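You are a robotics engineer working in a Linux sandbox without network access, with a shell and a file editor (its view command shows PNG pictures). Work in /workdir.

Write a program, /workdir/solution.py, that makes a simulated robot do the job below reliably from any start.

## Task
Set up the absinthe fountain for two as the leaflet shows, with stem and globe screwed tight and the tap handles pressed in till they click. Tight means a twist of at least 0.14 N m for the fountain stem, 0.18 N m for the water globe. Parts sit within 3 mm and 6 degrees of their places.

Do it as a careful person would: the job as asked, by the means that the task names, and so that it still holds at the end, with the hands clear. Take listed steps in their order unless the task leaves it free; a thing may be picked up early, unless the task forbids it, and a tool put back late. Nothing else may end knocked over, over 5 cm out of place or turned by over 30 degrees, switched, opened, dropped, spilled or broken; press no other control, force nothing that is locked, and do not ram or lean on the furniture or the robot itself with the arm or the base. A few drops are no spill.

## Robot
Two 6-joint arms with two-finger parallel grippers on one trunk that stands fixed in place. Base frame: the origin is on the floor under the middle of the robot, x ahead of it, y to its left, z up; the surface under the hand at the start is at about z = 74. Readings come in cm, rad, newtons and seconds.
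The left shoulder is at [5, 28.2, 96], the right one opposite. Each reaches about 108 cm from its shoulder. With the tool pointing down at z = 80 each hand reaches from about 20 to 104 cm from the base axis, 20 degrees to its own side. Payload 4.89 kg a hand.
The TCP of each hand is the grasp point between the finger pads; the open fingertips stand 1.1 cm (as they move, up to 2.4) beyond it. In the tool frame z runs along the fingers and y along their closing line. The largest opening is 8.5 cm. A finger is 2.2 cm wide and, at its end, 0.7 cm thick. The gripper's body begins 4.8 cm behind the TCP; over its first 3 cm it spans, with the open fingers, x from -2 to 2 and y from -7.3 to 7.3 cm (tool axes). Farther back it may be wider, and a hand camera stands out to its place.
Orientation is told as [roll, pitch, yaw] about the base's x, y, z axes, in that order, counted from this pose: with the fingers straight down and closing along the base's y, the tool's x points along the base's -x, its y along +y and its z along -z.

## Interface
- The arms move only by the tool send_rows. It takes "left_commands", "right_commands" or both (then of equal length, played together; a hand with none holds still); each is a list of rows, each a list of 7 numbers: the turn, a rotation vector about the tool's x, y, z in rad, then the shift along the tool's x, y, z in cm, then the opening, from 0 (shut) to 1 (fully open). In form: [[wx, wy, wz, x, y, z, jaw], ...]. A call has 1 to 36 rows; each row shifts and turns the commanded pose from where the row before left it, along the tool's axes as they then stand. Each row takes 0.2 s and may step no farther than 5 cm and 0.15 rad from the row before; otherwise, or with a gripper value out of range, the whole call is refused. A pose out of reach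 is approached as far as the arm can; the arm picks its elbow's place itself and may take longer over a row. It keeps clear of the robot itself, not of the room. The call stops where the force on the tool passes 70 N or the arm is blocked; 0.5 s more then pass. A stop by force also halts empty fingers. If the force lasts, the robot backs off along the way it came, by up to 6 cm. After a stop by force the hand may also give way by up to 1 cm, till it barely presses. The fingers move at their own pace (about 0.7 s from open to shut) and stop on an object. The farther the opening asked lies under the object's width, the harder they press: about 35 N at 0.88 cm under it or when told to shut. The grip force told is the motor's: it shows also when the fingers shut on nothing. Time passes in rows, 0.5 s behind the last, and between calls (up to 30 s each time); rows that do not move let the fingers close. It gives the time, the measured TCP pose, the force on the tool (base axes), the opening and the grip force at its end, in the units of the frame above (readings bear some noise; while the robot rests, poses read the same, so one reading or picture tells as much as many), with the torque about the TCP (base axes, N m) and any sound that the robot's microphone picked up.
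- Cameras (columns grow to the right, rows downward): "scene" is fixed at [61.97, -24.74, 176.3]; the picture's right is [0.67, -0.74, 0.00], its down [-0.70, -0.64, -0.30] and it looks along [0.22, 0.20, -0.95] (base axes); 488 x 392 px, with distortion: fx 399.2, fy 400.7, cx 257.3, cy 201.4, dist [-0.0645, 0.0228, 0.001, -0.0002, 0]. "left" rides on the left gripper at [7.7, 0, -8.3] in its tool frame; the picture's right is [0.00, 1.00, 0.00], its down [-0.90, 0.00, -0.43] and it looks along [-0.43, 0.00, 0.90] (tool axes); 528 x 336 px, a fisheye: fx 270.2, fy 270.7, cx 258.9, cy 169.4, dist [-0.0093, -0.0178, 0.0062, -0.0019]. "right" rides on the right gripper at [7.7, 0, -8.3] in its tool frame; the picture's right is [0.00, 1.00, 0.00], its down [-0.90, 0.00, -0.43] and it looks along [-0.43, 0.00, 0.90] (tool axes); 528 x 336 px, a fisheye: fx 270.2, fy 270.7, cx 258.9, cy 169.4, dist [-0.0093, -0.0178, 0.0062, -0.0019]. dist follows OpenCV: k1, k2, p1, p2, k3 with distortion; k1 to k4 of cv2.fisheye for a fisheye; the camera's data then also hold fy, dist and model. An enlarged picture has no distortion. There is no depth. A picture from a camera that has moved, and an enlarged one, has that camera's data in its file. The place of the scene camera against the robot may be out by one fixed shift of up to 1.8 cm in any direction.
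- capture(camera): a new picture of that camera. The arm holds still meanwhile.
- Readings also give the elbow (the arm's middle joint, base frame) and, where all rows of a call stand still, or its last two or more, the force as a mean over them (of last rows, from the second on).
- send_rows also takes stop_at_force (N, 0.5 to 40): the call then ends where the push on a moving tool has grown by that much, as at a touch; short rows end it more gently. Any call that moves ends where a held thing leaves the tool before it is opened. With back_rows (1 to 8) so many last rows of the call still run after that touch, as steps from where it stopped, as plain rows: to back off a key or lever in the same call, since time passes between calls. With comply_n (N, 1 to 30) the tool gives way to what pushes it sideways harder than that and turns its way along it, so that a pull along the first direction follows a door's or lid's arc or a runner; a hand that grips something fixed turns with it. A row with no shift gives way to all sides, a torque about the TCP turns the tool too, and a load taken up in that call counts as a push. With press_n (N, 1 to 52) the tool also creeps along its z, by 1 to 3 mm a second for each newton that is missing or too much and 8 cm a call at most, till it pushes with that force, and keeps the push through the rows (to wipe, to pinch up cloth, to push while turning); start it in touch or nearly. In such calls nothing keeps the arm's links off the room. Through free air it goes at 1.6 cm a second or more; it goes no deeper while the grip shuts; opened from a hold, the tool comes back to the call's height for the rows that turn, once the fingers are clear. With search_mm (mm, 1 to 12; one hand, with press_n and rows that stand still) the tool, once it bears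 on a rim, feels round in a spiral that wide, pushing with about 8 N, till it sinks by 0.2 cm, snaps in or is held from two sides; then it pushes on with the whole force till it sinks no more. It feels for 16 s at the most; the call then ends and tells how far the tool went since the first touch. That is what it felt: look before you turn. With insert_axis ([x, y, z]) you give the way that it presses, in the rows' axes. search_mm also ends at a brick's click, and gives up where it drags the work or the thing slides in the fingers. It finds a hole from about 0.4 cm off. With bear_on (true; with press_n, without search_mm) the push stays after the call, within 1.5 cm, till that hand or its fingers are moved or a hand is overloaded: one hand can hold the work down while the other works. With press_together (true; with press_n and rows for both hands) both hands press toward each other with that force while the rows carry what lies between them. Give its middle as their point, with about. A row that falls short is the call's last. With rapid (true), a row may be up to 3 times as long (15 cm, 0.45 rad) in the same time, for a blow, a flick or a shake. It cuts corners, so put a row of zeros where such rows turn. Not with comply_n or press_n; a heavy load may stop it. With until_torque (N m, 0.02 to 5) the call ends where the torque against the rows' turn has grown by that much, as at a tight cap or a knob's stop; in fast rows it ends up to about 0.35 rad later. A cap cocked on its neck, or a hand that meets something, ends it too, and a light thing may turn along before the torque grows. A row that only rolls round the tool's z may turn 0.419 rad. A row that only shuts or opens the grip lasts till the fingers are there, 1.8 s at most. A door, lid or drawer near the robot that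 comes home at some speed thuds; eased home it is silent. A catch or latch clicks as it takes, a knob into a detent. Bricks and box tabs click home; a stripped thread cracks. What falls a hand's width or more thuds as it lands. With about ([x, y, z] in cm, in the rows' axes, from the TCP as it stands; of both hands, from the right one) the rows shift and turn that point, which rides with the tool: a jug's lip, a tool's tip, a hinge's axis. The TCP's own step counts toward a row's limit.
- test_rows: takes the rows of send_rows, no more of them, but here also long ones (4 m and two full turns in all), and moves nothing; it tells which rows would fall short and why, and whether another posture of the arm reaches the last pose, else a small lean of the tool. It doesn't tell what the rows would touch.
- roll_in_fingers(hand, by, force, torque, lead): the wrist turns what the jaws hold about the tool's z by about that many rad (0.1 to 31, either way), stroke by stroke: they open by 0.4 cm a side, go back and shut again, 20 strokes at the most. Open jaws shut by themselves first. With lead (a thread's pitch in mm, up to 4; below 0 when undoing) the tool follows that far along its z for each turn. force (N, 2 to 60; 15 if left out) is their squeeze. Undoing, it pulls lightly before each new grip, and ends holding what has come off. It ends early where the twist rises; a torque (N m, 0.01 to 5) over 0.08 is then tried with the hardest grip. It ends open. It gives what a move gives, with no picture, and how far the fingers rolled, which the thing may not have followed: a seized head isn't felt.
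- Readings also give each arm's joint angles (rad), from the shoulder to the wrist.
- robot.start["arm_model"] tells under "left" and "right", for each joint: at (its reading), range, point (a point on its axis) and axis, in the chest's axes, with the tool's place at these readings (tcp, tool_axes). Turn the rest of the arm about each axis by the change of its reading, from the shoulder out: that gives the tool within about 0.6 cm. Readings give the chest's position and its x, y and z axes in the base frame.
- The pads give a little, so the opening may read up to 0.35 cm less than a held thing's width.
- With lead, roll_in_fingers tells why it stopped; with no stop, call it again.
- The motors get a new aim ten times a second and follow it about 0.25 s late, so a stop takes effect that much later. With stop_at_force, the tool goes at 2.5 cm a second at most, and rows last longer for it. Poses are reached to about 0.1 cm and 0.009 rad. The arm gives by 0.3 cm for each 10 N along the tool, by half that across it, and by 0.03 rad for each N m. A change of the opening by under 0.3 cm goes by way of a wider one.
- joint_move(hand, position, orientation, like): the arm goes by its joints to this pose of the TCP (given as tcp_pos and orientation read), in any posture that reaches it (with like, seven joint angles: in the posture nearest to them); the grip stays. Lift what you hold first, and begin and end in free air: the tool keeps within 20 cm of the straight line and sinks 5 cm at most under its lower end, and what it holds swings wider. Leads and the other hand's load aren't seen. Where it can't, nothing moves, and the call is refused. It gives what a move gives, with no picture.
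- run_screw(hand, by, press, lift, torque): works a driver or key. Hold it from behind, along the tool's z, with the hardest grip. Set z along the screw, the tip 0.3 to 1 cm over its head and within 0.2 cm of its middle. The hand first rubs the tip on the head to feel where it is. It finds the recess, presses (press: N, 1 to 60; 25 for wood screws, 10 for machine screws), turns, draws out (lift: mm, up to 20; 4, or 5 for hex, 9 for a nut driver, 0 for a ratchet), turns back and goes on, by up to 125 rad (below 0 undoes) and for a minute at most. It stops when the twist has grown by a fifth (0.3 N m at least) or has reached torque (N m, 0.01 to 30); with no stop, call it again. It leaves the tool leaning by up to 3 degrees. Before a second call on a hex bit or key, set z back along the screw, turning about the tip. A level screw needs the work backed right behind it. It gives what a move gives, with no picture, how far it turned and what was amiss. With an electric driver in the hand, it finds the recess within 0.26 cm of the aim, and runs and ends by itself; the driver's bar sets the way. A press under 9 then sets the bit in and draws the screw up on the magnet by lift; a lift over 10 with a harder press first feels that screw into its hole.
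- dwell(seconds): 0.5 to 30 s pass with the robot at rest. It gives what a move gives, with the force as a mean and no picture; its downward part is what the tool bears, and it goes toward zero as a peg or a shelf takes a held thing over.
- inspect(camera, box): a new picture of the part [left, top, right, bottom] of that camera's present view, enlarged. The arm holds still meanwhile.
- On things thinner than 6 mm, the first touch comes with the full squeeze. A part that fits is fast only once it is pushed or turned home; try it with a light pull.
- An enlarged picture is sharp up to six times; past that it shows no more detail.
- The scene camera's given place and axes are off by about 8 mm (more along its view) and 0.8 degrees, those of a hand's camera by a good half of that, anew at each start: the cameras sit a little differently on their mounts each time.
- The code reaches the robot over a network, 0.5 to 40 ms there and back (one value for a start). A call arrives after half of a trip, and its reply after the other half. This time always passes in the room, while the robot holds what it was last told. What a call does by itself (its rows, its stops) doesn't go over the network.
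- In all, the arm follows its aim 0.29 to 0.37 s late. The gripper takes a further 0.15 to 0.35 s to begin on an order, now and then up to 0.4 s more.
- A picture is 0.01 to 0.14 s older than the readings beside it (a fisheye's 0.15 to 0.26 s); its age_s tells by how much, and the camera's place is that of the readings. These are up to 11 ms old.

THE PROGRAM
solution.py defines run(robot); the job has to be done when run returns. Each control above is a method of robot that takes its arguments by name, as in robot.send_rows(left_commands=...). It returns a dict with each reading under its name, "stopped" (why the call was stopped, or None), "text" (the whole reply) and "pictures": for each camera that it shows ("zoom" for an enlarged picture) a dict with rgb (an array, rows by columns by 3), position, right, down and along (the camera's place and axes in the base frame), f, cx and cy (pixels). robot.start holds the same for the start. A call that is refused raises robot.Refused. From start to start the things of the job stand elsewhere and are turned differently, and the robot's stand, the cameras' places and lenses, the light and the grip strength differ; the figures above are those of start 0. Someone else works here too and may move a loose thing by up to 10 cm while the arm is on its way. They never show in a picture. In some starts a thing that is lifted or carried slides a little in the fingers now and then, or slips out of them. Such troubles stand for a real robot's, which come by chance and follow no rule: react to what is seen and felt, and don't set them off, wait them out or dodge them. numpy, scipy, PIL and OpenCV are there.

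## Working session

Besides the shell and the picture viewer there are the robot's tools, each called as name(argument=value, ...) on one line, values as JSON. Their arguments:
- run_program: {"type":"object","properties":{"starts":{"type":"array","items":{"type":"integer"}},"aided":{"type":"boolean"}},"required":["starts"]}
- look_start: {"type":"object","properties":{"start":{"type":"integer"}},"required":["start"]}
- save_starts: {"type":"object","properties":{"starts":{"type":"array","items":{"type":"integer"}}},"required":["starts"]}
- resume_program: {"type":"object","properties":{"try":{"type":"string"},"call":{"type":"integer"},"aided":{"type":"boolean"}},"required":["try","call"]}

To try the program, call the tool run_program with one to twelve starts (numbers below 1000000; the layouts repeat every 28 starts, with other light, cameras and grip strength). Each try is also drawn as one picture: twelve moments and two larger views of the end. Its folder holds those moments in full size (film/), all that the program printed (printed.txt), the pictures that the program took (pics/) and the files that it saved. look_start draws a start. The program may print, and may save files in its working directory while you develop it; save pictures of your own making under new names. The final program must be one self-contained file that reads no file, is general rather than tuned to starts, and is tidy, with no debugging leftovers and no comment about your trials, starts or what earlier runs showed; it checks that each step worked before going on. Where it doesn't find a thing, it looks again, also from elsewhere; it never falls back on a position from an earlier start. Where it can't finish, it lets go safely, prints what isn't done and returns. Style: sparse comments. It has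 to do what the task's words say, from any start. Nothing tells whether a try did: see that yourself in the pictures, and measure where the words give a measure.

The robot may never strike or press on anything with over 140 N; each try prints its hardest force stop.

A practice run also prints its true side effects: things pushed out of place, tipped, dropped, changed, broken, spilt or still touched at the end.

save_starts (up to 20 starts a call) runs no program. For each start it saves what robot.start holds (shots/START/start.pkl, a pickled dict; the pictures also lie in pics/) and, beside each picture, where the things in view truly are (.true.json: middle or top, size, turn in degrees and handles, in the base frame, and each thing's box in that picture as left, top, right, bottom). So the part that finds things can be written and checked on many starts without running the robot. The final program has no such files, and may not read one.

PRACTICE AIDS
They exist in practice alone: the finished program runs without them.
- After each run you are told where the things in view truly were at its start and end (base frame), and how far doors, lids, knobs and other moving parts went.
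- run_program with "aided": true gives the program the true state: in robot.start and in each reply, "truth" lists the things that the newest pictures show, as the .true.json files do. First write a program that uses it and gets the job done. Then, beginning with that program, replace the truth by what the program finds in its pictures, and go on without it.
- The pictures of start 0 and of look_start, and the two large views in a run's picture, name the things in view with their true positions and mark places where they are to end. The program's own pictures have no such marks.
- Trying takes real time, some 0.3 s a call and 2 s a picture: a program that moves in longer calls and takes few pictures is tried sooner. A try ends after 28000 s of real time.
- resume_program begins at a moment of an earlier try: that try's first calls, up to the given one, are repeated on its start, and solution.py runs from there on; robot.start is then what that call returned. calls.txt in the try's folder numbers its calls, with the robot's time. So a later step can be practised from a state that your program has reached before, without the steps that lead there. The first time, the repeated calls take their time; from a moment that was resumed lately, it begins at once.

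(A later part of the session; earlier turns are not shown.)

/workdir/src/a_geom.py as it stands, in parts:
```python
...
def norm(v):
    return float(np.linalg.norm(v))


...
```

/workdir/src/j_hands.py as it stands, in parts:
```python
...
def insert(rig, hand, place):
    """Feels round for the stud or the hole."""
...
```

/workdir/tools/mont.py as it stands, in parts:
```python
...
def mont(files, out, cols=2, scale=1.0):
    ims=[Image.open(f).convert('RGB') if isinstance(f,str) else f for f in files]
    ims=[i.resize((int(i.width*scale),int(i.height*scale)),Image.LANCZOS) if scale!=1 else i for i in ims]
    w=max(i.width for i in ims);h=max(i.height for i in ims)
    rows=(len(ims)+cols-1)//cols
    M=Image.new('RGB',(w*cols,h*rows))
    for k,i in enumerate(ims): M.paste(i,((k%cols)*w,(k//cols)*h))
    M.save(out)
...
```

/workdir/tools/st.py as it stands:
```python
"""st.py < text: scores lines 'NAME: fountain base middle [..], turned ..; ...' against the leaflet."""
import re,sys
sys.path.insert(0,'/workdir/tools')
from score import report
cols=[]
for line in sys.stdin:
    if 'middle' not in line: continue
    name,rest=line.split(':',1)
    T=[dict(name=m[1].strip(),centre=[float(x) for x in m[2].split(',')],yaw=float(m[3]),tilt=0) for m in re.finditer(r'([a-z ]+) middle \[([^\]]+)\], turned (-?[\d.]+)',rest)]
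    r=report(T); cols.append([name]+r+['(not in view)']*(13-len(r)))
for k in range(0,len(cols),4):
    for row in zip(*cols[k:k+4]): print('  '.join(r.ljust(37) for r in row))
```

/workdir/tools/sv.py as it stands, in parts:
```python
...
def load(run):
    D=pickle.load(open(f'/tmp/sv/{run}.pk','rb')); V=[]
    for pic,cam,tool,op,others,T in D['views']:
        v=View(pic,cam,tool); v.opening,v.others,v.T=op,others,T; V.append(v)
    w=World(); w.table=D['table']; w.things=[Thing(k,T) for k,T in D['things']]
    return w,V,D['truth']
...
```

run_program(starts=[89,90,63,65,68,69])

```text
start 89: the program ran to its end; ended at 1345 s after 668 calls; force stops 0; side effects: none; picture: runs/041_start89/film.png
truly, at the start (base frame, cm): fountain base middle [83.6, 6.1, 76.6], turned -97.0 degrees; tap crossbar middle [69.8, 17.4, 75.1], turned -82.0 degrees; ice basket middle [61.7, 0.5, 75.9], turned 101.0 degrees; fountain lid middle [70.8, -0.2, 76.0], turned -21.0 degrees; absinthe glass middle [77.3, -21.8, 79.3], turned -168.0 degrees; slotted spoon middle [62.6, -16.6, 75.3], turned -85.0 degrees; sugar cube middle [83.4, -30.1, 74.8], turned -45.0 degrees; absinthe glass middle [88.7, -15.8, 79.3], turned -112.0 degrees; slotted spoon middle [69.4, -15.9, 75.3], turned -85.0 degrees; sugar cube middle [94.1, 4.3, 74.8], turned 131.0 degrees; fountain stem middle [84.0, 35.3, 84.3], turned -2.0 degrees; tap handle middle [93.7, 44.0, 75.9], turned 169.0 degrees; tap handle middle [84.5, 26.1, 75.9], turned -99.0 degrees; water globe middle [93.3, 30.5, 81.9], turned 1.0 degrees; drying block middle [63.8, 36.0, 75.0], turned -90.0 degrees; spoon rest middle [66.1, -16.5, 74.6], turned -85.0 degrees
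truly, at the end (base frame, cm): fountain base middle [83.4, 6.0, 76.6], turned -97.0 degrees; tap crossbar middle [83.4, 5.9, 94.1], turned -98.0 degrees; ice basket middle [83.5, 6.0, 107.7], turned 35.0 degrees; fountain lid middle [83.6, 6.0, 110.9], turned -86.0 degrees; absinthe glass middle [82.3, -3.6, 81.1], turned -142.0 degrees; slotted spoon middle [79.7, -3.3, 86.5], turned 173.0 degrees; sugar cube middle [82.4, -3.6, 87.4], turned -5.0 degrees; absinthe glass middle [84.6, 15.6, 81.1], turned -150.0 degrees; slotted spoon middle [82.0, 16.0, 86.5], turned 173.0 degrees; sugar cube middle [84.7, 15.6, 87.4], turned -9.0 degrees; fountain stem middle [83.4, 6.0, 87.2], turned 31.0 degrees; tap handle middle [82.6, -0.4, 95.5], turned 84.0 degrees; tap handle middle [84.3, 12.3, 95.5], turned 83.0 degrees; water globe middle [83.4, 6.0, 102.0], turned 24.0 degrees
At the bar: the bar is no longer where it was seen
The fountain is set up.

start 90: the program ran to its end; ended at 1513 s after 747 calls; force stops 0; side effects: none; picture: runs/041_start90/film.png
truly, at the start (base frame, cm): fountain base middle [95.1, 4.4, 76.6], turned 76.0 degrees; tap crossbar middle [69.8, 9.5, 75.1], turned -87.0 degrees; ice basket middle [86.9, -18.9, 75.9], turned -167.0 degrees; fountain lid middle [78.5, 10.8, 76.0], turned -27.0 degrees; absinthe glass middle [93.7, -33.9, 79.3], turned -155.0 degrees; slotted spoon middle [69.1, -25.4, 75.3], turned -98.0 degrees; sugar cube middle [84.3, -33.3, 74.8], turned -166.0 degrees; absinthe glass middle [73.2, -10.2, 79.3], turned -172.0 degrees; slotted spoon middle [75.9, -26.3, 75.3], turned -98.0 degrees; sugar cube middle [71.7, -38.0, 74.8], turned -62.0 degrees; fountain stem middle [80.2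, 33.8, 84.3], turned -2.0 degrees; tap handle middle [63.9, 17.3, 75.9], turned -51.0 degrees; tap handle middle [65.6, 43.4, 75.9], turned 131.0 degrees; water globe middle [93.0, 41.7, 80.7], turned 178.0 degrees; drying block middle [68.8, 31.0, 75.0], turned -90.0 degrees; spoon rest middle [72.5, -26.1, 74.6], turned -98.0 degrees
truly, at the end (base frame, cm): fountain base middle [95.1, 4.4, 76.6], turned 76.0 degrees; tap crossbar middle [95.0, 4.4, 94.1], turned -104.0 degrees; ice basket middle [95.0, 4.3, 107.7], turned -150.0 degrees; fountain lid middle [95.0, 4.3, 110.9], turned -77.0 degrees; absinthe glass middle [92.6, -5.1, 81.1], turned -154.0 degrees; slotted spoon middle [95.3, -5.7, 86.5], turned -14.0 degrees; sugar cube middle [97.6, 13.7, 87.4], turned 72.0 degrees; absinthe glass middle [97.4, 13.6, 81.1], turned 136.0 degrees; slotted spoon middle [100.0, 13.1, 86.5], turned -13.0 degrees; sugar cube middle [92.7, -5.0, 87.4], turned -12.0 degrees; fountain stem middle [95.1, 4.4, 87.2], turned 22.0 degrees; tap handle middle [96.6, 10.6, 95.5], turned 76.0 degrees; tap handle middle [93.5, -1.8, 95.5], turned 75.0 degrees; water globe middle [95.1, 4.4, 102.0], turned 171.0 degrees
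The fountain is set up.

start 63: the program ran to its end; ended at 1640 s after 820 calls; force stops 0; side effects: none; picture: runs/041_start63/film.png
truly, at the start (base frame, cm): fountain base middle [83.0, -2.0, 76.6], turned -90.0 degrees; tap crossbar middle [63.1, 4.2, 75.1], turned 79.0 degrees; ice basket middle [63.7, -17.5, 75.9], turned -160.0 degrees; fountain lid middle [72.9, -10.6, 76.0], turned 3.0 degrees; absinthe glass middle [77.5, -22.2, 79.3], turned 18.0 degrees; slotted spoon middle [61.1, -30.0, 75.3], turned -88.0 degrees; sugar cube middle [95.9, -21.3, 74.8], turned -143.0 degrees; absinthe glass middle [97.2, -1.0, 79.3], turned 168.0 degrees; slotted spoon middle [67.9, -29.8, 75.3], turned -88.0 degrees; sugar cube middle [82.0, -31.7, 74.8], turned 121.0 degrees; fountain stem middle [80.0, 23.0, 84.3], turned 11.0 degrees; tap handle middle [66.5, 35.2, 75.9], turned 128.0 degrees; tap handle middle [69.5, 6.7, 75.9], turned 101.0 degrees; water globe middle [91.6, 34.4, 80.7], turned -149.0 degrees; spoon rest middle [64.5, -30.1, 74.6], turned -88.0 degrees; drying block middle [63.8, 26.0, 75.0], turned -90.0 degrees
truly, at the end (base frame, cm): fountain base middle [83.2, -2.1, 76.6], turned -91.0 degrees; tap crossbar middle [83.1, -2.0, 94.1], turned 90.0 degrees; ice basket middle [83.2, -2.1, 107.7], turned 166.0 degrees; fountain lid middle [83.2, -2.0, 110.9], turned 2.0 degrees; absinthe glass middle [82.9, -11.8, 81.1], turned -43.0 degrees; slotted spoon middle [80.5, 7.7, 86.5], turned 180.0 degrees; sugar cube middle [83.1, -11.7, 87.4], turned -90.0 degrees; absinthe glass middle [83.2, 7.6, 81.1], turned 71.0 degrees; slotted spoon middle [80.4, -11.8, 86.5], turned 179.0 degrees; sugar cube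 middle [83.3, 7.7, 87.4], turned 89.0 degrees; fountain stem middle [83.2, -2.1, 87.2], turned 40.0 degrees; tap handle middle [83.2, 4.4, 95.5], turned -92.0 degrees; tap handle middle [83.1, -8.4, 95.5], turned 88.0 degrees; water globe middle [83.2, -2.1, 102.0], turned -145.0 degrees; back bar lamp switch rocker middle [67.0, 58.5, 119.3], turned to 7.0 degrees (shut -7.0, open 7.0)
truly, parts that move: back bar lamp switch rocker turns from -7 (shut) to 7 (open) degrees: 7 at the start, 7 to 7 on the way, 7 at the end
At the globe: the globe was not between the fingers as planned
At the glass: the glass slipped out of the fingers
The fountain is set up.

start 65: the program ran to its end; ended at 1609 s after 763 calls; force stops 0; side effects: none; picture: runs/041_start65/film.png
truly, at the start (base frame, cm): fountain base middle [94.7, 10.9, 76.6], turned -84.0 degrees; tap crossbar middle [69.8, 11.6, 75.1], turned -85.0 degrees; ice basket middle [74.0, -5.4, 75.9], turned 13.0 degrees; fountain lid middle [83.6, -15.5, 76.0], turned 44.0 degrees; absinthe glass middle [93.4, -21.1, 79.3], turned -3.0 degrees; slotted spoon middle [66.7, -18.5, 75.3], turned -96.0 degrees; sugar cube middle [76.9, 8.8, 74.8], turned 77.0 degrees; absinthe glass middle [92.3, -30.6, 79.3], turned 5.0 degrees; slotted spoon middle [73.5, -19.3, 75.3], turned -96.0 degrees; sugar cube middle [84.5, -7.9, 74.8], turned -58.0 degrees; fountain stem middle [81.7, 35.7, 84.3], turned -1.0 degrees; tap handle middle [89.4, 49.5, 75.9], turned -60.0 degrees; tap handle middle [63.9, 5.2, 75.9], turned 128.0 degrees; water globe middle [101.4, 35.2, 80.7], turned 78.0 degrees; drying block middle [68.8, 36.0, 75.0], turned -90.0 degrees; spoon rest middle [70.1, -19.2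, 74.6], turned -96.0 degrees
truly, at the end (base frame, cm): fountain base middle [94.6, 10.9, 76.6], turned -85.0 degrees; tap crossbar middle [94.6, 10.8, 94.1], turned -83.0 degrees; ice basket middle [94.5, 10.8, 107.7], turned -48.0 degrees; fountain lid middle [94.5, 10.8, 110.9], turned 15.0 degrees; absinthe glass middle [95.5, 1.2, 81.1], turned 79.0 degrees; slotted spoon middle [91.0, 20.3, 86.5], turned -174.0 degrees; sugar cube middle [93.7, 20.5, 87.4], turned 4.0 degrees; absinthe glass middle [93.8, 20.6, 81.1], turned -28.0 degrees; slotted spoon middle [92.9, 0.9, 86.5], turned -175.0 degrees; sugar cube middle [95.5, 1.2, 87.4], turned 6.0 degrees; fountain stem middle [94.6, 10.9, 87.2], turned 40.0 degrees; tap handle middle [93.8, 17.2, 95.5], turned 95.0 degrees; tap handle middle [95.3, 4.4, 95.5], turned 98.0 degrees; water globe middle [94.6, 10.9, 102.0], turned 94.0 degrees
At the basket: the basket slipped out of the fingers
At the glass: the glass slipped out of the fingers
At the spoon: the spoon slipped out of the fingers
The fountain is set up.

start 68: the program ran to its end; ended at 1488 s after 721 calls; force stops 0; side effects: none; picture: runs/041_start68/film.png
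truly, at the start (base frame, cm): fountain base middle [83.6, 0.3, 76.6], turned -90.0 degrees; tap crossbar middle [62.2, 13.1, 75.1], turned 95.0 degrees; ice basket middle [76.3, -23.0, 75.9], turned -74.0 degrees; fountain lid middle [71.1, 2.1, 76.0], turned 11.0 degrees; absinthe glass middle [91.4, -27.2, 79.3], turned -168.0 degrees; slotted spoon middle [62.1, -23.3, 75.3], turned -88.0 degrees; sugar cube middle [94.6, -17.7, 74.8], turned 164.0 degrees; absinthe glass middle [95.5, -7.7, 79.3], turned -105.0 degrees; slotted spoon middle [68.9, -23.1, 75.3], turned -88.0 degrees; sugar cube middle [73.8, -16.8, 74.8], turned 111.0 degrees; fountain stem middle [79.9, 31.6, 84.3], turned -2.0 degrees; tap handle middle [74.5, 12.5, 75.9], turned -113.0 degrees; tap handle middle [69.4, 29.1, 75.9], turned -16.0 degrees; water globe middle [92.2, 39.2, 80.7], turned -57.0 degrees; drying block middle [63.8, 31.0, 75.0], turned -90.0 degrees; peg board middle [86.4, 31.3, 75.1], turned -92.0 degrees
truly, at the end (base frame, cm): fountain base middle [83.4, 0.2, 76.6], turned -91.0 degrees; tap crossbar middle [83.5, 0.2, 94.1], turned 88.0 degrees; ice basket middle [83.3, 0.2, 107.7], turned -75.0 degrees; fountain lid middle [83.4, 0.2, 110.9], turned -32.0 degrees; absinthe glass middle [83.3, -9.4, 81.1], turned -142.0 degrees; slotted spoon middle [80.5, -9.5, 86.5], turned 179.0 degrees; sugar cube middle [83.2, -9.4, 87.4], turned -179.0 degrees; absinthe glass middle [83.6, 9.9, 81.1], turned 146.0 degrees; slotted spoon middle [80.8, 10.0, 86.5], turned 179.0 degrees; sugar cube middle [83.6, 10.0, 87.4], turned 88.0 degrees; fountain stem middle [83.4, 0.2, 87.2], turned 27.0 degrees; tap handle middle [83.7, 6.6, 95.5], turned 89.0 degrees; tap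 handle middle [83.3, -6.2, 95.5], turned -92.0 degrees; water globe middle [83.4, 0.2, 102.0], turned -24.0 degrees
At the basket: the basket was not between the fingers as planned
At the sugar: the sugar slipped out of the fingers
The fountain is set up.

start 69: the program ran to its end; ended at 1375 s after 704 calls; force stops 0; side effects: none; picture: runs/041_start69/film.png
truly, at the start (base frame, cm): fountain base middle [87.5, 5.8, 76.6], turned 84.0 degrees; tap crossbar middle [67.0, 11.2, 75.1], turned -84.0 degrees; ice basket middle [65.3, -5.4, 75.9], turned 140.0 degrees; fountain lid middle [75.7, -5.7, 76.0], turned 12.0 degrees; absinthe glass middle [83.4, -17.6, 79.3], turned 63.0 degrees; slotted spoon middle [66.6, -26.5, 75.3], turned -76.0 degrees; sugar cube middle [93.2, -17.3, 74.8], turned 106.0 degrees; absinthe glass middle [83.7, -30.7, 79.3], turned 93.0 degrees; slotted spoon middle [73.2, -24.8, 75.3], turned -76.0 degrees; sugar cube middle [75.0, 13.2, 74.8], turned -18.0 degrees; fountain stem middle [77.4, 28.2, 84.3], turned 15.0 degrees; tap handle middle [60.7, 16.0, 75.9], turned 38.0 degrees; tap handle middle [59.2, 21.7, 75.9], turned 39.0 degrees; water globe middle [76.1, 37.4, 80.7], turned -139.0 degrees; drying block middle [63.8, 31.0, 75.0], turned -90.0 degrees; spoon rest middle [70.0, -25.9, 74.6], turned -76.0 degrees
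truly, at the end (base frame, cm): fountain base middle [87.5, 5.8, 76.6], turned 84.0 degrees; tap crossbar middle [87.5, 5.8, 94.1], turned 84.0 degrees; ice basket middle [87.6, 5.9, 107.7], turned 113.0 degrees; fountain lid middle [87.6, 5.9, 110.9], turned -61.0 degrees; absinthe glass middle [88.5, 15.4, 81.1], turned 12.0 degrees; slotted spoon middle [89.2, -3.9, 86.5], turned -6.0 degrees; sugar cube middle [86.6, -3.8, 87.4], turned 174.0 degrees; absinthe glass middle [86.5, -3.8, 81.1], turned 123.0 degrees; slotted spoon middle [91.2, 15.1, 86.5], turned -6.0 degrees; sugar cube middle [88.6, 15.4, 87.4], turned -97.0 degrees; fountain stem middle [87.5, 5.8, 87.2], turned 52.0 degrees; tap handle middle [88.2, 12.2, 95.5], turned -95.0 degrees; tap handle middle [86.8, -0.5, 95.5], turned 84.0 degrees; water globe middle [87.5, 5.8, 102.0], turned -128.0 degrees
The fountain is set up.
```

```bash
cd /workdir; python tools/st.py <<'E'
89: fountain base middle [83.4, 6.0, 76.6], turned -97.0 degrees; tap crossbar middle [83.4, 5.9, 94.1], turned -98.0 degrees; ice basket middle [83.5, 6.0, 107.7], turned 35.0 degrees; fountain lid middle [83.6, 6.0, 110.9], turned -86.0 degrees; absinthe glass middle [82.3, -3.6, 81.1], turned -142.0 degrees; slotted spoon middle [79.7, -3.3, 86.5], turned 173.0 degrees; sugar cube middle [82.4, -3.6, 87.4], turned -5.0 degrees; absinthe glass middle [84.6, 15.6, 81.1], turned -150.0 degrees; slotted spoon middle [82.0, 16.0, 86.5], turned 173.0 degrees; sugar cube middle [84.7, 15.6, 87.4], turned -9.0 degrees; fountain stem middle [83.4, 6.0, 87.2], turned 31.0 degrees; tap handle middle [82.6, -0.4, 95.5], turned 84.0 degrees; tap handle middle [84.3, 12.3, 95.5], turned 83.0 degrees; water globe middle [83.4, 6.0, 102.0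], turned 24.0 degrees
90: fountain base middle [95.1, 4.4, 76.6], turned 76.0 degrees; tap crossbar middle [95.0, 4.4, 94.1], turned -104.0 degrees; ice basket middle [95.0, 4.3, 107.7], turned -150.0 degrees; fountain lid middle [95.0, 4.3, 110.9], turned -77.0 degrees; absinthe glass middle [92.6, -5.1, 81.1], turned -154.0 degrees; slotted spoon middle [95.3, -5.7, 86.5], turned -14.0 degrees; sugar cube middle [97.6, 13.7, 87.4], turned 72.0 degrees; absinthe glass middle [97.4, 13.6, 81.1], turned 136.0 degrees; slotted spoon middle [100.0, 13.1, 86.5], turned -13.0 degrees; sugar cube middle [92.7, -5.0, 87.4], turned -12.0 degrees; fountain stem middle [95.1, 4.4, 87.2], turned 22.0 degrees; tap handle middle [96.6, 10.6, 95.5], turned 76.0 degrees; tap handle middle [93.5, -1.8, 95.5], turned 75.0 degrees; water globe middle [95.1, 4.4, 102.0], turned 171.0 degrees
63: fountain base middle [83.2, -2.1, 76.6], turned -91.0 degrees; tap crossbar middle [83.1, -2.0, 94.1], turned 90.0 degrees; ice basket middle [83.2, -2.1, 107.7], turned 166.0 degrees; fountain lid middle [83.2, -2.0, 110.9], turned 2.0 degrees; absinthe glass middle [82.9, -11.8, 81.1], turned -43.0 degrees; slotted spoon middle [80.5, 7.7, 86.5], turned 180.0 degrees; sugar cube middle [83.1, -11.7, 87.4], turned -90.0 degrees; absinthe glass middle [83.2, 7.6, 81.1], turned 71.0 degrees; slotted spoon middle [80.4, -11.8, 86.5], turned 179.0 degrees; sugar cube middle [83.3, 7.7, 87.4], turned 89.0 degrees; fountain stem middle [83.2, -2.1, 87.2], turned 40.0 degrees; tap handle middle [83.2, 4.4, 95.5], turned -92.0 degrees; tap handle middle [83.1, -8.4, 95.5], turned 88.0 degrees; water globe middle [83.2, -2.1, 102.0], turned -145.0 degrees
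65: fountain base middle [94.6, 10.9, 76.6], turned -85.0 degrees; tap crossbar middle [94.6, 10.8, 94.1], turned -83.0 degrees; ice basket middle [94.5, 10.8, 107.7], turned -48.0 degrees; fountain lid middle [94.5, 10.8, 110.9], turned 15.0 degrees; absinthe glass middle [95.5, 1.2, 81.1], turned 79.0 degrees; slotted spoon middle [91.0, 20.3, 86.5], turned -174.0 degrees; sugar cube middle [93.7, 20.5, 87.4], turned 4.0 degrees; absinthe glass middle [93.8, 20.6, 81.1], turned -28.0 degrees; slotted spoon middle [92.9, 0.9, 86.5], turned -175.0 degrees; sugar cube middle [95.5, 1.2, 87.4], turned 6.0 degrees; fountain stem middle [94.6, 10.9, 87.2], turned 40.0 degrees; tap handle middle [93.8, 17.2, 95.5], turned 95.0 degrees; tap handle middle [95.3, 4.4, 95.5], turned 98.0 degrees; water globe middle [94.6, 10.9, 102.0], turned 94.0 degrees
68: fountain base middle [83.4, 0.2, 76.6], turned -91.0 degrees; tap crossbar middle [83.5, 0.2, 94.1], turned 88.0 degrees; ice basket middle [83.3, 0.2, 107.7], turned -75.0 degrees; fountain lid middle [83.4, 0.2, 110.9], turned -32.0 degrees; absinthe glass middle [83.3, -9.4, 81.1], turned -142.0 degrees; slotted spoon middle [80.5, -9.5, 86.5], turned 179.0 degrees; sugar cube middle [83.2, -9.4, 87.4], turned -179.0 degrees; absinthe glass middle [83.6, 9.9, 81.1], turned 146.0 degrees; slotted spoon middle [80.8, 10.0, 86.5], turned 179.0 degrees; sugar cube middle [83.6, 10.0, 87.4], turned 88.0 degrees; fountain stem middle [83.4, 0.2, 87.2], turned 27.0 degrees; tap handle middle [83.7, 6.6, 95.5], turned 89.0 degrees; tap handle middle [83.3, -6.2, 95.5], turned -92.0 degrees; water globe middle [83.4, 0.2, 102.0], turned -24.0 degrees
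69: fountain base middle [87.5, 5.8, 76.6], turned 84.0 degrees; tap crossbar middle [87.5, 5.8, 94.1], turned 84.0 degrees; ice basket middle [87.6, 5.9, 107.7], turned 113.0 degrees; fountain lid middle [87.6, 5.9, 110.9], turned -61.0 degrees; absinthe glass middle [88.5, 15.4, 81.1], turned 12.0 degrees; slotted spoon middle [89.2, -3.9, 86.5], turned -6.0 degrees; sugar cube middle [86.6, -3.8, 87.4], turned 174.0 degrees; absinthe glass middle [86.5, -3.8, 81.1], turned 123.0 degrees; slotted spoon middle [91.2, 15.1, 86.5], turned -6.0 degrees; sugar cube middle [88.6, 15.4, 87.4], turned -97.0 degrees; fountain stem middle [87.5, 5.8, 87.2], turned 52.0 degrees; tap handle middle [88.2, 12.2, 95.5], turned -95.0 degrees; tap handle middle [86.8, -0.5, 95.5], turned 84.0 degrees; water globe middle [87.5, 5.8, 102.0], turned -128.0 degrees
E
md5sum solution.py
```

```text
89                                     90                                     63                                     65                                   
stem    0.00  0.00  0.00 |0.00    0 0  stem    0.00  0.00  0.00 |0.00    0 0  stem    0.00  0.00  0.00 |0.00    0 0  stem    0.00  0.00  0.00 |0.00    0 0
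crossb  0.10  0.01  0.00 |0.10   -1 0  crossb -0.02  0.10  0.00 |0.10    0 0  crossb -0.10 -0.10  0.00 |0.14    1 0  crossb  0.10 -0.01  0.00 |0.10    2 0
handle  0.04  0.13  0.00 |0.13    0 0  handle -0.00  0.05  0.00 |0.05   -1 0  handle -0.10 -0.11  0.00 |0.15   -1 0  handle  0.05 -0.25  0.00 |0.25!   0 0
handle  0.05 -0.01  0.00 |0.05    1 0  handle -0.02  0.04  0.00 |0.05    0 0  handle -0.10  0.01  0.00 |0.10   -1 0  handle  0.14  0.13  0.00 |0.19    3 0
globe   0.00  0.00  0.00 |0.00    0 0  globe   0.00  0.00  0.00 |0.00    0 0  globe   0.00  0.00  0.00 |0.00    0 0  globe   0.00  0.00  0.00 |0.00    0 0
basket -0.01  0.10  0.00 |0.10    0 0  basket -0.12  0.07  0.00 |0.14    0 0  basket  0.00  0.00  0.00 |0.00    0 0  basket  0.09 -0.11  0.00 |0.14    0 0
lid    -0.02  0.20  0.00 |0.20    0 0  lid    -0.12  0.07  0.00 |0.14    0 0  lid    -0.10 -0.00  0.00 |0.10    0 0  lid     0.09 -0.11  0.00 |0.14    0 0
glass   0.03  0.02  0.00 |0.03    0 0  glass  -0.12  0.13  0.00 |0.18    0 0  glass   0.00 -0.17  0.00 |0.17    0 0  glass  -0.03  0.05  0.00 |0.06    0 0
glass  -0.04  0.08  0.00 |0.09    0 0  glass  -0.22 -0.01  0.00 |0.22    0 0  glass   0.00 -0.13  0.00 |0.13    0 0  glass   0.04  0.05  0.00 |0.07    0 0
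spoon  -0.05  0.04  0.00 |0.07    0 0  spoon  -0.05  0.01  0.00 |0.05    0 0  spoon  -0.05 -0.22  0.00 |0.23    1 0  spoon   0.02 -0.12  0.00 |0.12    1 0
spoon  -0.02  0.11  0.00 |0.11    0 0  spoon  -0.07  0.00  0.00 |0.07    1 0  spoon   0.05  0.02  0.00 |0.05    0 0  spoon   0.11  0.08  0.00 |0.14    0 0
cube    0.01  0.12  0.00 |0.12   -2 0  cube   -0.00  0.05  0.00 |0.05    2 0  cube   -0.10 -0.07  0.00 |0.12    0 0  cube    0.06 -0.06  0.00 |0.08   -1 0
cube   -0.05  0.18  0.00 |0.18    2 0  cube   -0.07 -0.18  0.00 |0.19   -4 0  cube   -0.10  0.07  0.00 |0.12    1 0  cube    0.04  0.05  0.00 |0.07    1 0
68                                     69                                   
stem    0.00  0.00  0.00 |0.00    0 0  stem    0.00  0.00  0.00 |0.00    0 0
crossb -0.00  0.10  0.00 |0.10   -1 0  crossb  0.00  0.00  0.00 |0.00    0 0
handle -0.00  0.19  0.00 |0.19    0 0  handle  0.06  0.04  0.00 |0.07    0 0
handle  0.00  0.01  0.00 |0.01   -1 0  handle  0.04 -0.03  0.00 |0.05    1 0
globe   0.00  0.00  0.00 |0.00    0 0  globe   0.00  0.00  0.00 |0.00    0 0
basket  0.00 -0.10  0.00 |0.10    0 0  basket  0.11 -0.09  0.00 |0.14    0 0
lid     0.00  0.00  0.00 |0.00    0 0  lid     0.11 -0.09  0.00 |0.14    0 0
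glass  -0.00  0.03  0.00 |0.03    0 0  glass   0.05 -0.01  0.00 |0.05    0 0
glass  -0.10  0.07  0.00 |0.12    0 0  glass  -0.05  0.01  0.00 |0.05    0 0
spoon  -0.05 -0.12  0.00 |0.13    0 0  spoon   0.23 -0.05  0.00 |0.24    0 0
spoon   0.05 -0.08  0.00 |0.09    0 0  spoon  -0.06 -0.06  0.00 |0.09    0 0
cube   -0.10  0.03  0.00 |0.11   -1 0  cube    0.06 -0.11  0.00 |0.12    0 0
cube   -0.10 -0.03  0.00 |0.10    2 0  cube   -0.04 -0.09  0.00 |0.10   -1 0
15d13b18d6291af202c1738b1de01ac8  solution.py
```

run_program(starts=[71,72,74,75])

```text
start 71: the program ran to its end; ended at 1326 s after 644 calls; force stops 0; side effects: none; picture: runs/042_start71/film.png
truly, at the start (base frame, cm): fountain base middle [83.0, -2.0, 76.6], turned -90.0 degrees; tap crossbar middle [72.1, 5.2, 75.1], turned -98.0 degrees; ice basket middle [62.7, -4.6, 75.9], turned -129.0 degrees; fountain lid middle [84.4, -24.1, 76.0], turned -68.0 degrees; absinthe glass middle [96.2, -20.1, 79.3], turned 67.0 degrees; slotted spoon middle [65.0, -33.8, 75.3], turned -90.0 degrees; sugar cube middle [95.1, -1.0, 74.8], turned -128.0 degrees; absinthe glass middle [79.2, -34.9, 79.3], turned -71.0 degrees; slotted spoon middle [71.8, -33.8, 75.3], turned -90.0 degrees; sugar cube middle [90.1, -40.0, 74.8], turned 7.0 degrees; fountain stem middle [74.6, 26.1, 84.3], turned 19.0 degrees; tap handle middle [63.2, 14.4, 75.9], turned 58.0 degrees; tap handle middle [68.1, 39.4, 75.9], turned -123.0 degrees; water globe middle [91.3, 27.1, 81.9], turned -177.0 degrees; spoon rest middle [68.4, -34.1, 74.6], turned -90.0 degrees; drying block middle [63.8, 26.0, 75.0], turned -90.0 degrees
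truly, at the end (base frame, cm): fountain base middle [83.1, -1.9, 76.6], turned -90.0 degrees; tap crossbar middle [83.1, -1.9, 94.1], turned -91.0 degrees; ice basket middle [83.1, -1.9, 107.7], turned -172.0 degrees; fountain lid middle [83.1, -2.0, 110.9], turned -17.0 degrees; absinthe glass middle [83.0, -11.6, 81.1], turned 104.0 degrees; slotted spoon middle [80.5, 7.8, 86.5], turned 180.0 degrees; sugar cube middle [83.0, -11.6, 87.4], turned -88.0 degrees; absinthe glass middle [83.2, 7.8, 81.1], turned -100.0 degrees; slotted spoon middle [80.4, -11.6, 86.5], turned 179.0 degrees; sugar cube middle [83.2, 7.8, 87.4], turned -91.0 degrees; fountain stem middle [83.1, -1.9, 87.2], turned 40.0 degrees; tap handle middle [82.9, -8.3, 95.5], turned 90.0 degrees; tap handle middle [83.2, 4.5, 95.5], turned 88.0 degrees; water globe middle [83.1, -1.9, 102.0], turned -159.0 degrees; back bar lamp switch rocker middle [67.0, 58.5, 119.3], turned to 7.0 degrees (shut -7.0, open 7.0)
truly, parts that move: back bar lamp switch rocker turns from -7 (shut) to 7 (open) degrees: 7 at the start, 7 to 7 on the way, 7 at the end
At the glass: the glass slipped out of the fingers
At the glass: the right arm was stopped on its way: stopped in row 2 (right hand): the held thing left the tool; the commanded pose is now the measured one
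The fountain is set up.

start 72: the program ran to its end; ended at 1197 s after 577 calls; force stops 0; side effects: none; picture: runs/042_start72/film.png
truly, at the start (base frame, cm): fountain base middle [90.4, 8.4, 76.6], turned 90.0 degrees; tap crossbar middle [75.9, 13.7, 75.1], turned 102.0 degrees; ice basket middle [82.8, -32.5, 75.9], turned 115.0 degrees; fountain lid middle [85.9, -15.6, 76.0], turned 46.0 degrees; absinthe glass middle [97.8, -33.7, 79.3], turned 9.0 degrees; slotted spoon middle [68.3, -21.3, 75.3], turned -87.0 degrees; sugar cube middle [93.5, -23.9, 74.8], turned -82.0 degrees; absinthe glass middle [95.8, -14.0, 79.3], turned -108.0 degrees; slotted spoon middle [75.1, -21.0, 75.3], turned -87.0 degrees; sugar cube middle [80.2, -1.4, 74.8], turned 86.0 degrees; fountain stem middle [86.7, 34.8, 84.3], turned -16.0 degrees; tap handle middle [67.4, 15.9, 75.9], turned -148.0 degrees; tap handle middle [75.6, -1.4, 75.9], turned -22.0 degrees; water globe middle [101.6, 38.5, 80.7], turned -158.0 degrees; drying block middle [68.8, 31.0, 75.0], turned -90.0 degrees; spoon rest middle [71.7, -21.4, 74.6], turned -87.0 degrees
truly, at the end (base frame, cm): fountain base middle [90.3, 8.3, 76.6], turned 90.0 degrees; tap crossbar middle [90.3, 8.2, 94.1], turned 89.0 degrees; ice basket middle [90.3, 8.3, 107.7], turned 121.0 degrees; fountain lid middle [90.3, 8.3, 110.9], turned 72.0 degrees; absinthe glass middle [90.3, -1.4, 81.1], turned 43.0 degrees; slotted spoon middle [93.0, -1.5, 86.5], turned 0.0 degrees; sugar cube middle [90.4, -1.5, 87.4], turned 1.0 degrees; absinthe glass middle [90.3, 18.0, 81.1], turned -138.0 degrees; slotted spoon middle [93.0, 17.9, 86.5], turned 0.0 degrees; sugar cube middle [90.3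, 17.9, 87.4], turned -1.0 degrees; fountain stem middle [90.3, 8.3, 87.2], turned 36.0 degrees; tap handle middle [90.2, 1.8, 95.5], turned 90.0 degrees; tap handle middle [90.5, 14.6, 95.5], turned -91.0 degrees; water globe middle [90.3, 8.3, 102.0], turned -130.0 degrees
truly, parts that move: back bar lamp switch rocker turns from -7 (shut) to 7 (open) degrees: 7 at the start, 7 to 7 on the way, 7 at the end
The fountain is set up.

start 74: the program ran to its end; ended at 1362 s after 682 calls; force stops 0; side effects: none; picture: runs/042_start74/film.png
truly, at the start (base frame, cm): fountain base middle [87.3, -2.9, 76.6], turned -92.0 degrees; tap crossbar middle [70.0, 3.8, 75.1], turned 108.0 degrees; ice basket middle [62.8, -14.0, 75.9], turned -97.0 degrees; fountain lid middle [71.2, -14.8, 76.0], turned -104.0 degrees; absinthe glass middle [81.6, -23.5, 79.3], turned -43.0 degrees; slotted spoon middle [64.3, -27.5, 75.3], turned -98.0 degrees; sugar cube middle [98.7, -25.8, 74.8], turned -154.0 degrees; absinthe glass middle [86.9, -33.6, 79.3], turned 30.0 degrees; slotted spoon middle [71.0, -28.5, 75.3], turned -98.0 degrees; sugar cube middle [88.3, -23.3, 74.8], turned 51.0 degrees; fountain stem middle [83.5, 21.1, 84.3], turned 23.0 degrees; tap handle middle [72.4, 25.7, 75.9], turned -118.0 degrees; tap handle middle [69.7, 17.8, 75.9], turned 115.0 degrees; water globe middle [90.0, 32.9, 80.7], turned -80.0 degrees; drying block middle [63.8, 26.0, 75.0], turned -90.0 degrees; spoon rest middle [67.6, -28.3, 74.6], turned -98.0 degrees
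truly, at the end (base frame, cm): fountain base middle [87.2, -3.0, 76.6], turned -92.0 degrees; tap crossbar middle [87.1, -2.9, 94.1], turned 88.0 degrees; ice basket middle [87.1, -3.0, 107.7], turned -74.0 degrees; fountain lid middle [87.1, -3.0, 110.9], turned -73.0 degrees; absinthe glass middle [87.4, 6.6, 81.1], turned -47.0 degrees; slotted spoon middle [84.2, -12.7, 86.5], turned 178.0 degrees; sugar cube middle [87.0, -12.8, 87.4], turned -91.0 degrees; absinthe glass middle [86.8, -12.7, 81.1], turned 45.0 degrees; slotted spoon middle [84.8, 6.7, 86.5], turned 178.0 degrees; sugar cube middle [87.5, 6.6, 87.4], turned -2.0 degrees; fountain stem middle [87.2, -3.0, 87.2], turned 94.0 degrees; tap handle middle [86.9, -9.3, 95.5], turned -94.0 degrees; tap handle middle [87.4, 3.5, 95.5], turned -93.0 degrees; water globe middle [87.2, -3.0, 102.0], turned -62.0 degrees; back bar lamp switch rocker middle [67.0, 58.5, 119.3], turned to 7.0 degrees (shut -7.0, open 7.0)
truly, parts that move: back bar lamp switch rocker turns from -7 (shut) to 7 (open) degrees: 7 at the start, 7 to 7 on the way, 7 at the end
The fountain is set up.

start 75: the program ran to its end; ended at 1219 s after 474 calls; force stops 0; side effects: none; picture: runs/042_start75/film.png
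truly, at the start (base frame, cm): fountain base middle [81.9, -0.1, 76.6], turned -86.0 degrees; tap crossbar middle [63.2, 4.9, 75.1], turned 76.0 degrees; ice basket middle [68.2, -13.1, 75.9], turned 134.0 degrees; fountain lid middle [95.9, -13.6, 76.0], turned 35.0 degrees; absinthe glass middle [82.3, -26.7, 79.3], turned -120.0 degrees; slotted spoon middle [64.1, -27.5, 75.3], turned -81.0 degrees; sugar cube middle [92.4, 5.5, 74.8], turned 6.0 degrees; absinthe glass middle [94.7, -29.0, 79.3], turned -121.0 degrees; slotted spoon middle [70.8, -26.5, 75.3], turned -81.0 degrees; sugar cube middle [81.0, -19.4, 74.8], turned -145.0 degrees; fountain stem middle [75.8, 24.5, 84.3], turned 29.0 degrees; tap handle middle [62.4, 33.5, 75.9], turned -1.0 degrees; tap handle middle [71.7, 15.5, 75.9], turned 172.0 degrees; water globe middle [85.8, 33.5, 81.9], turned 88.0 degrees; spoon rest middle [67.5, -27.3, 74.6], turned -81.0 degrees; drying block middle [63.8, 26.0, 75.0], turned -90.0 degrees
truly, at the end (base frame, cm): fountain base middle [81.8, -0.1, 76.6], turned -86.0 degrees; tap crossbar middle [81.8, -0.1, 94.1], turned -86.0 degrees; ice basket middle [68.2, -13.1, 75.9], turned 134.0 degrees; fountain lid middle [95.9, -13.6, 76.0], turned 35.0 degrees; absinthe glass middle [82.3, -26.7, 79.3], turned -120.0 degrees; slotted spoon middle [64.1, -27.5, 75.3], turned -81.0 degrees; sugar cube middle [92.4, 5.5, 74.8], turned 6.0 degrees; absinthe glass middle [94.7, -29.0, 79.3], turned -121.0 degrees; slotted spoon middle [70.8, -26.5, 75.3], turned -81.0 degrees; sugar cube middle [81.0, -19.4, 74.8], turned -145.0 degrees; fountain stem middle [81.8, -0.1, 87.2], turned 55.0 degrees; tap handle middle [66.9, 36.4, 75.9], turned -138.0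 degrees; tap handle middle [82.2, -6.5, 95.5], turned -87.0 degrees; water globe middle [85.8, 33.5, 81.9], turned 88.0 degrees; back bar lamp switch rocker middle [67.0, 58.5, 119.3], turned to 7.0 degrees (shut -7.0, open 7.0)
truly, parts that move: back bar lamp switch rocker turns from -7 (shut) to 7 (open) degrees: 7 at the start, 7 to 7 on the way, 7 at the end
At the handle: the handle slipped out of the fingers
At the handle: the handle was not found
Not done: handle, globe, basket, lid, glass, glass, spoon, spoon, sugar, sugar
```

```bash
cd /workdir; python tools/st.py <<'E'
71: fountain base middle [83.1, -1.9, 76.6], turned -90.0 degrees; tap crossbar middle [83.1, -1.9, 94.1], turned -91.0 degrees; ice basket middle [83.1, -1.9, 107.7], turned -172.0 degrees; fountain lid middle [83.1, -2.0, 110.9], turned -17.0 degrees; absinthe glass middle [83.0, -11.6, 81.1], turned 104.0 degrees; slotted spoon middle [80.5, 7.8, 86.5], turned 180.0 degrees; sugar cube middle [83.0, -11.6, 87.4], turned -88.0 degrees; absinthe glass middle [83.2, 7.8, 81.1], turned -100.0 degrees; slotted spoon middle [80.4, -11.6, 86.5], turned 179.0 degrees; sugar cube middle [83.2, 7.8, 87.4], turned -91.0 degrees; fountain stem middle [83.1, -1.9, 87.2], turned 40.0 degrees; tap handle middle [82.9, -8.3, 95.5], turned 90.0 degrees; tap handle middle [83.2, 4.5, 95.5], turned 88.0 degrees; water globe middle [83.1, -1.9, 102.0], turned -159.0 degrees
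72: fountain base middle [90.3, 8.3, 76.6], turned 90.0 degrees; tap crossbar middle [90.3, 8.2, 94.1], turned 89.0 degrees; ice basket middle [90.3, 8.3, 107.7], turned 121.0 degrees; fountain lid middle [90.3, 8.3, 110.9], turned 72.0 degrees; absinthe glass middle [90.3, -1.4, 81.1], turned 43.0 degrees; slotted spoon middle [93.0, -1.5, 86.5], turned 0.0 degrees; sugar cube middle [90.4, -1.5, 87.4], turned 1.0 degrees; absinthe glass middle [90.3, 18.0, 81.1], turned -138.0 degrees; slotted spoon middle [93.0, 17.9, 86.5], turned 0.0 degrees; sugar cube middle [90.3, 17.9, 87.4], turned -1.0 degrees; fountain stem middle [90.3, 8.3, 87.2], turned 36.0 degrees; tap handle middle [90.2, 1.8, 95.5], turned 90.0 degrees; tap handle middle [90.5, 14.6, 95.5], turned -91.0 degrees; water globe middle [90.3, 8.3, 102.0], turned -130.0 degrees
74: fountain base middle [87.2, -3.0, 76.6], turned -92.0 degrees; tap crossbar middle [87.1, -2.9, 94.1], turned 88.0 degrees; ice basket middle [87.1, -3.0, 107.7], turned -74.0 degrees; fountain lid middle [87.1, -3.0, 110.9], turned -73.0 degrees; absinthe glass middle [87.4, 6.6, 81.1], turned -47.0 degrees; slotted spoon middle [84.2, -12.7, 86.5], turned 178.0 degrees; sugar cube middle [87.0, -12.8, 87.4], turned -91.0 degrees; absinthe glass middle [86.8, -12.7, 81.1], turned 45.0 degrees; slotted spoon middle [84.8, 6.7, 86.5], turned 178.0 degrees; sugar cube middle [87.5, 6.6, 87.4], turned -2.0 degrees; fountain stem middle [87.2, -3.0, 87.2], turned 94.0 degrees; tap handle middle [86.9, -9.3, 95.5], turned -94.0 degrees; tap handle middle [87.4, 3.5, 95.5], turned -93.0 degrees; water globe middle [87.2, -3.0, 102.0], turned -62.0 degrees
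E
md5sum solution.py runs/042_start75/solution.py; grep -n "open(\|pickle\|truth\|dbg" solution.py
```

```text
71                                     72                                     74                                   
stem    0.00  0.00  0.00 |0.00    0 0  stem    0.00  0.00  0.00 |0.00    0 0  stem    0.00  0.00  0.00 |0.00    0 0
crossb  0.00  0.00  0.00 |0.00   -1 0  crossb -0.10 -0.00  0.00 |0.10   -1 0  crossb -0.10 -0.10  0.00 |0.14    0 0
handle  0.00  0.10  0.00 |0.10   -2 0  handle -0.10  0.10  0.00 |0.14    0 0  handle -0.10 -0.03  0.00 |0.11   -1 0
handle  0.00 -0.20  0.00 |0.20    0 0  handle -0.10 -0.20  0.00 |0.22   -1 0  handle -0.09 -0.08  0.00 |0.12   -2 0
globe   0.00  0.00  0.00 |0.00    0 0  globe   0.00  0.00  0.00 |0.00    0 0  globe   0.00  0.00  0.00 |0.00    0 0
basket  0.00  0.00  0.00 |0.00    0 0  basket  0.00  0.00  0.00 |0.00    0 0  basket  0.00 -0.10  0.00 |0.10    0 0
lid     0.10 -0.00  0.00 |0.10    0 0  lid     0.00  0.00  0.00 |0.00    0 0  lid     0.00 -0.10  0.00 |0.10    0 0
glass   0.00  0.10  0.00 |0.10    0 0  glass  -0.00 -0.00  0.00 |0.00    0 0  glass   0.10 -0.14  0.00 |0.17    0 0
glass   0.00 -0.10  0.00 |0.10    0 0  glass   0.00  0.00  0.00 |0.00    0 0  glass   0.01 -0.06  0.00 |0.06    0 0
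spoon   0.00  0.05  0.00 |0.05    0 0  spoon  -0.10 -0.05  0.00 |0.11    0 0  spoon   0.09 -0.09  0.00 |0.12    0 0
spoon   0.00 -0.05  0.00 |0.05   -1 0  spoon  -0.10 -0.05  0.00 |0.11    0 0  spoon   0.10 -0.01  0.00 |0.10    0 0
cube    0.00  0.10  0.00 |0.10   -1 0  cube   -0.10 -0.10  0.00 |0.14    1 0  cube    0.10 -0.04  0.00 |0.10    0 0
cube    0.00 -0.10  0.00 |0.10    2 0  cube   -0.10  0.00  0.00 |0.10   -1 0  cube    0.10  0.14  0.00 |0.17    1 0
15d13b18d6291af202c1738b1de01ac8  solution.py
15d13b18d6291af202c1738b1de01ac8  runs/042_start75/solution.py
```

View /workdir/runs/042_start75/film.png

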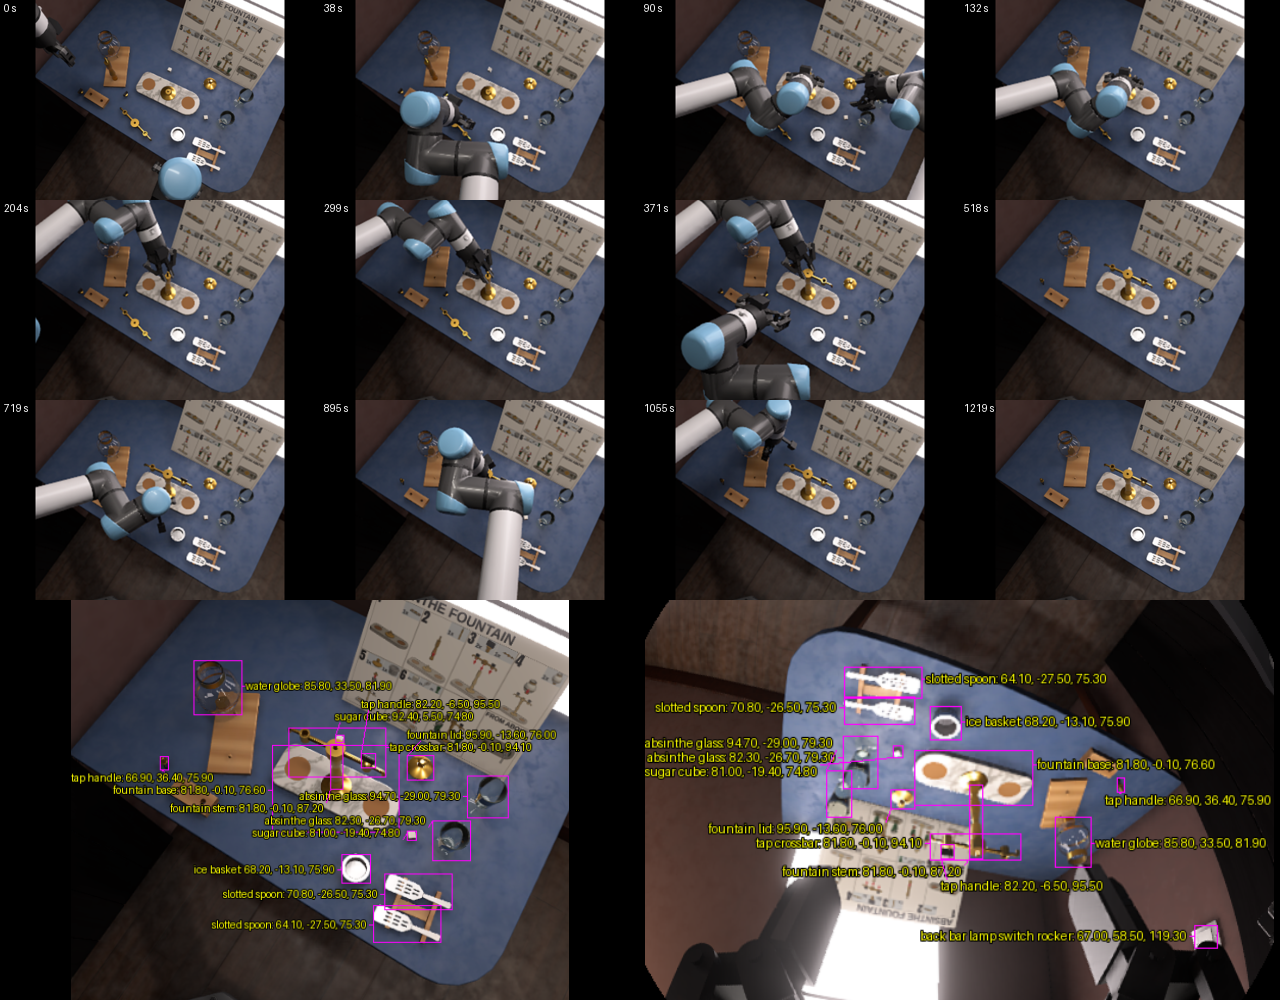

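```bash
cd /workdir; timeout 30 python - <<'E'
import json,os,numpy as np,sys
from PIL import Image
sys.path.insert(0,'tools'); from mont import mont
D='runs/042_start75/pics'; N=sorted((f[:-5] for f in os.listdir(D) if f.endswith('zoom.json')),key=lambda f:int(f.split('_')[0]))
C=[]
for n in N[len(N)//3:]:
    j=json.load(open(f'{D}/{n}.json')); d=np.array([66.9,36.4,75.9])-j['position']; z=d@j['along']
    if z<3: continue
    u,v=j['cx']+j['f']*(d@j['right'])/z,j['cy']+j['f']*(d@j['down'])/z; im=Image.open(f'{D}/{n}.png'); r=3.5*j['f']/z
    if 20<u<im.width-20 and 20<v<im.height-20: C.append((r,n,im.convert('RGB').crop((int(u-r),int(v-r),int(u+r),int(v+r))).resize((280,280)),round(j['down'][2],2)))
C=sorted(C,key=lambda c:-c[0])[:8]; print([(c[1],c[3]) for c in C]); mont([c[2] for c in C],'view/h75.png',4)
E
```

```text
[('255_zoom', 0.73), ('246_zoom', 0.75), ('236_zoom', 0.75)]
```

View /workdir/view/h75.png

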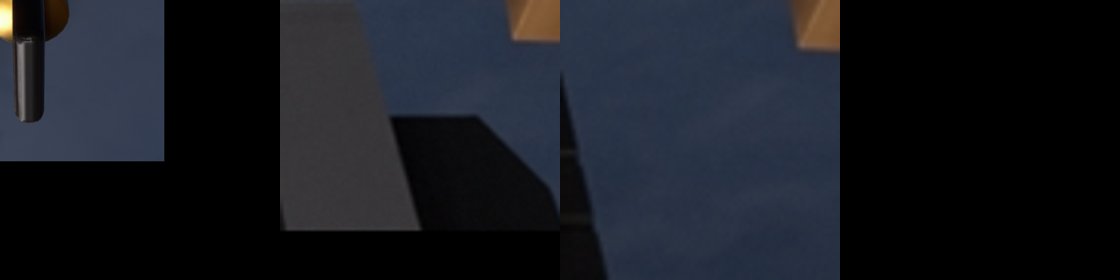

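```bash
cd /workdir; timeout 30 python - <<'E'
import json,os,numpy as np,sys
from PIL import Image
sys.path.insert(0,'tools'); from mont import mont
D='runs/042_start75/pics'; N=[f[:-5] for f in os.listdir(D) if f.endswith(('left.json','right.json')) and int(f.split('_')[0])>262]
C=[]
for n in N:
    j=json.load(open(f'{D}/{n}.json')); d=np.array([66.9,36.4,75.9])-j['position']; z=d@j['along']; p=np.array([d@j['right'],d@j['down']])
    if z<3: continue
    u,v=np.array([j['cx'],j['cy']])+j['f']*np.arctan2(np.hypot(*p),z)*p/np.hypot(*p); im=Image.open(f'{D}/{n}.png'); r=4*j['f']/np.linalg.norm(d)
    if 30<u<im.width-30 and 30<v<im.height-90: C.append((r,n,im.convert('RGB').crop((int(u-r),int(v-r),int(u+r),int(v+r))).resize((300,300),Image.LANCZOS).point(lambda x:min(255,int(1.6*x))),round(j['down'][2],2)))
C=sorted(C,key=lambda c:-c[0])[:8]; print([(c[1],c[3]) for c in C]); mont([c[2] for c in C],'view/h75b.png',4)
E
```

```text
[('426_left', 0.66), ('322_right', 0.66), ('433_right', 0.66), ('320_right', 0.8), ('314_left', 0.3), ('272_left', 0.49), ('431_right', 0.66), ('453_left', 0.66)]
```

View /workdir/view/h75b.png

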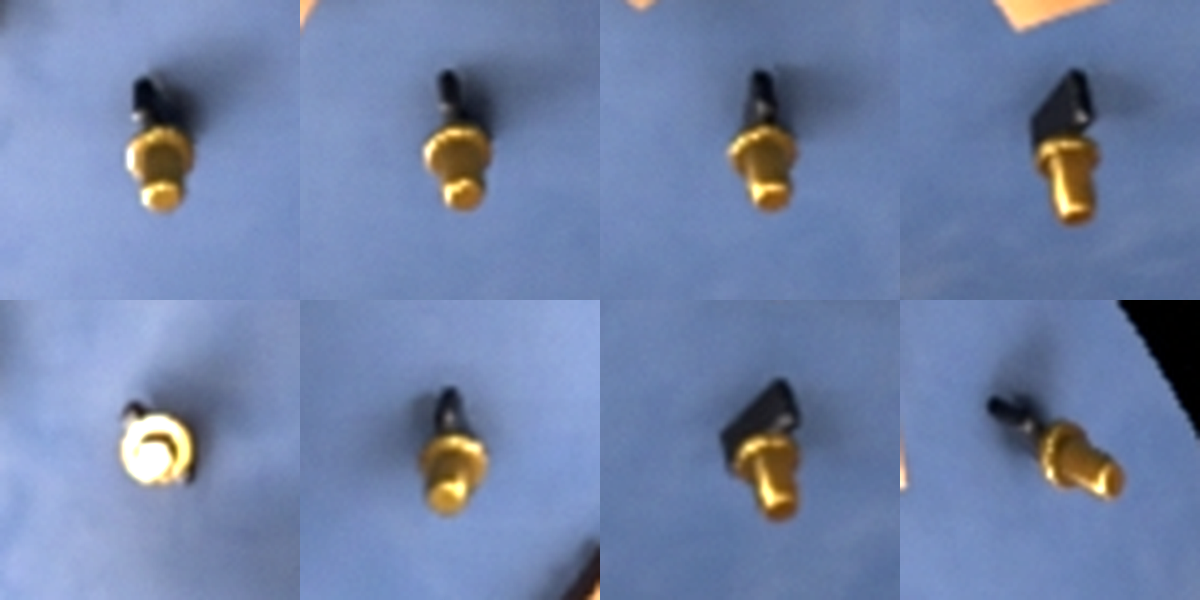

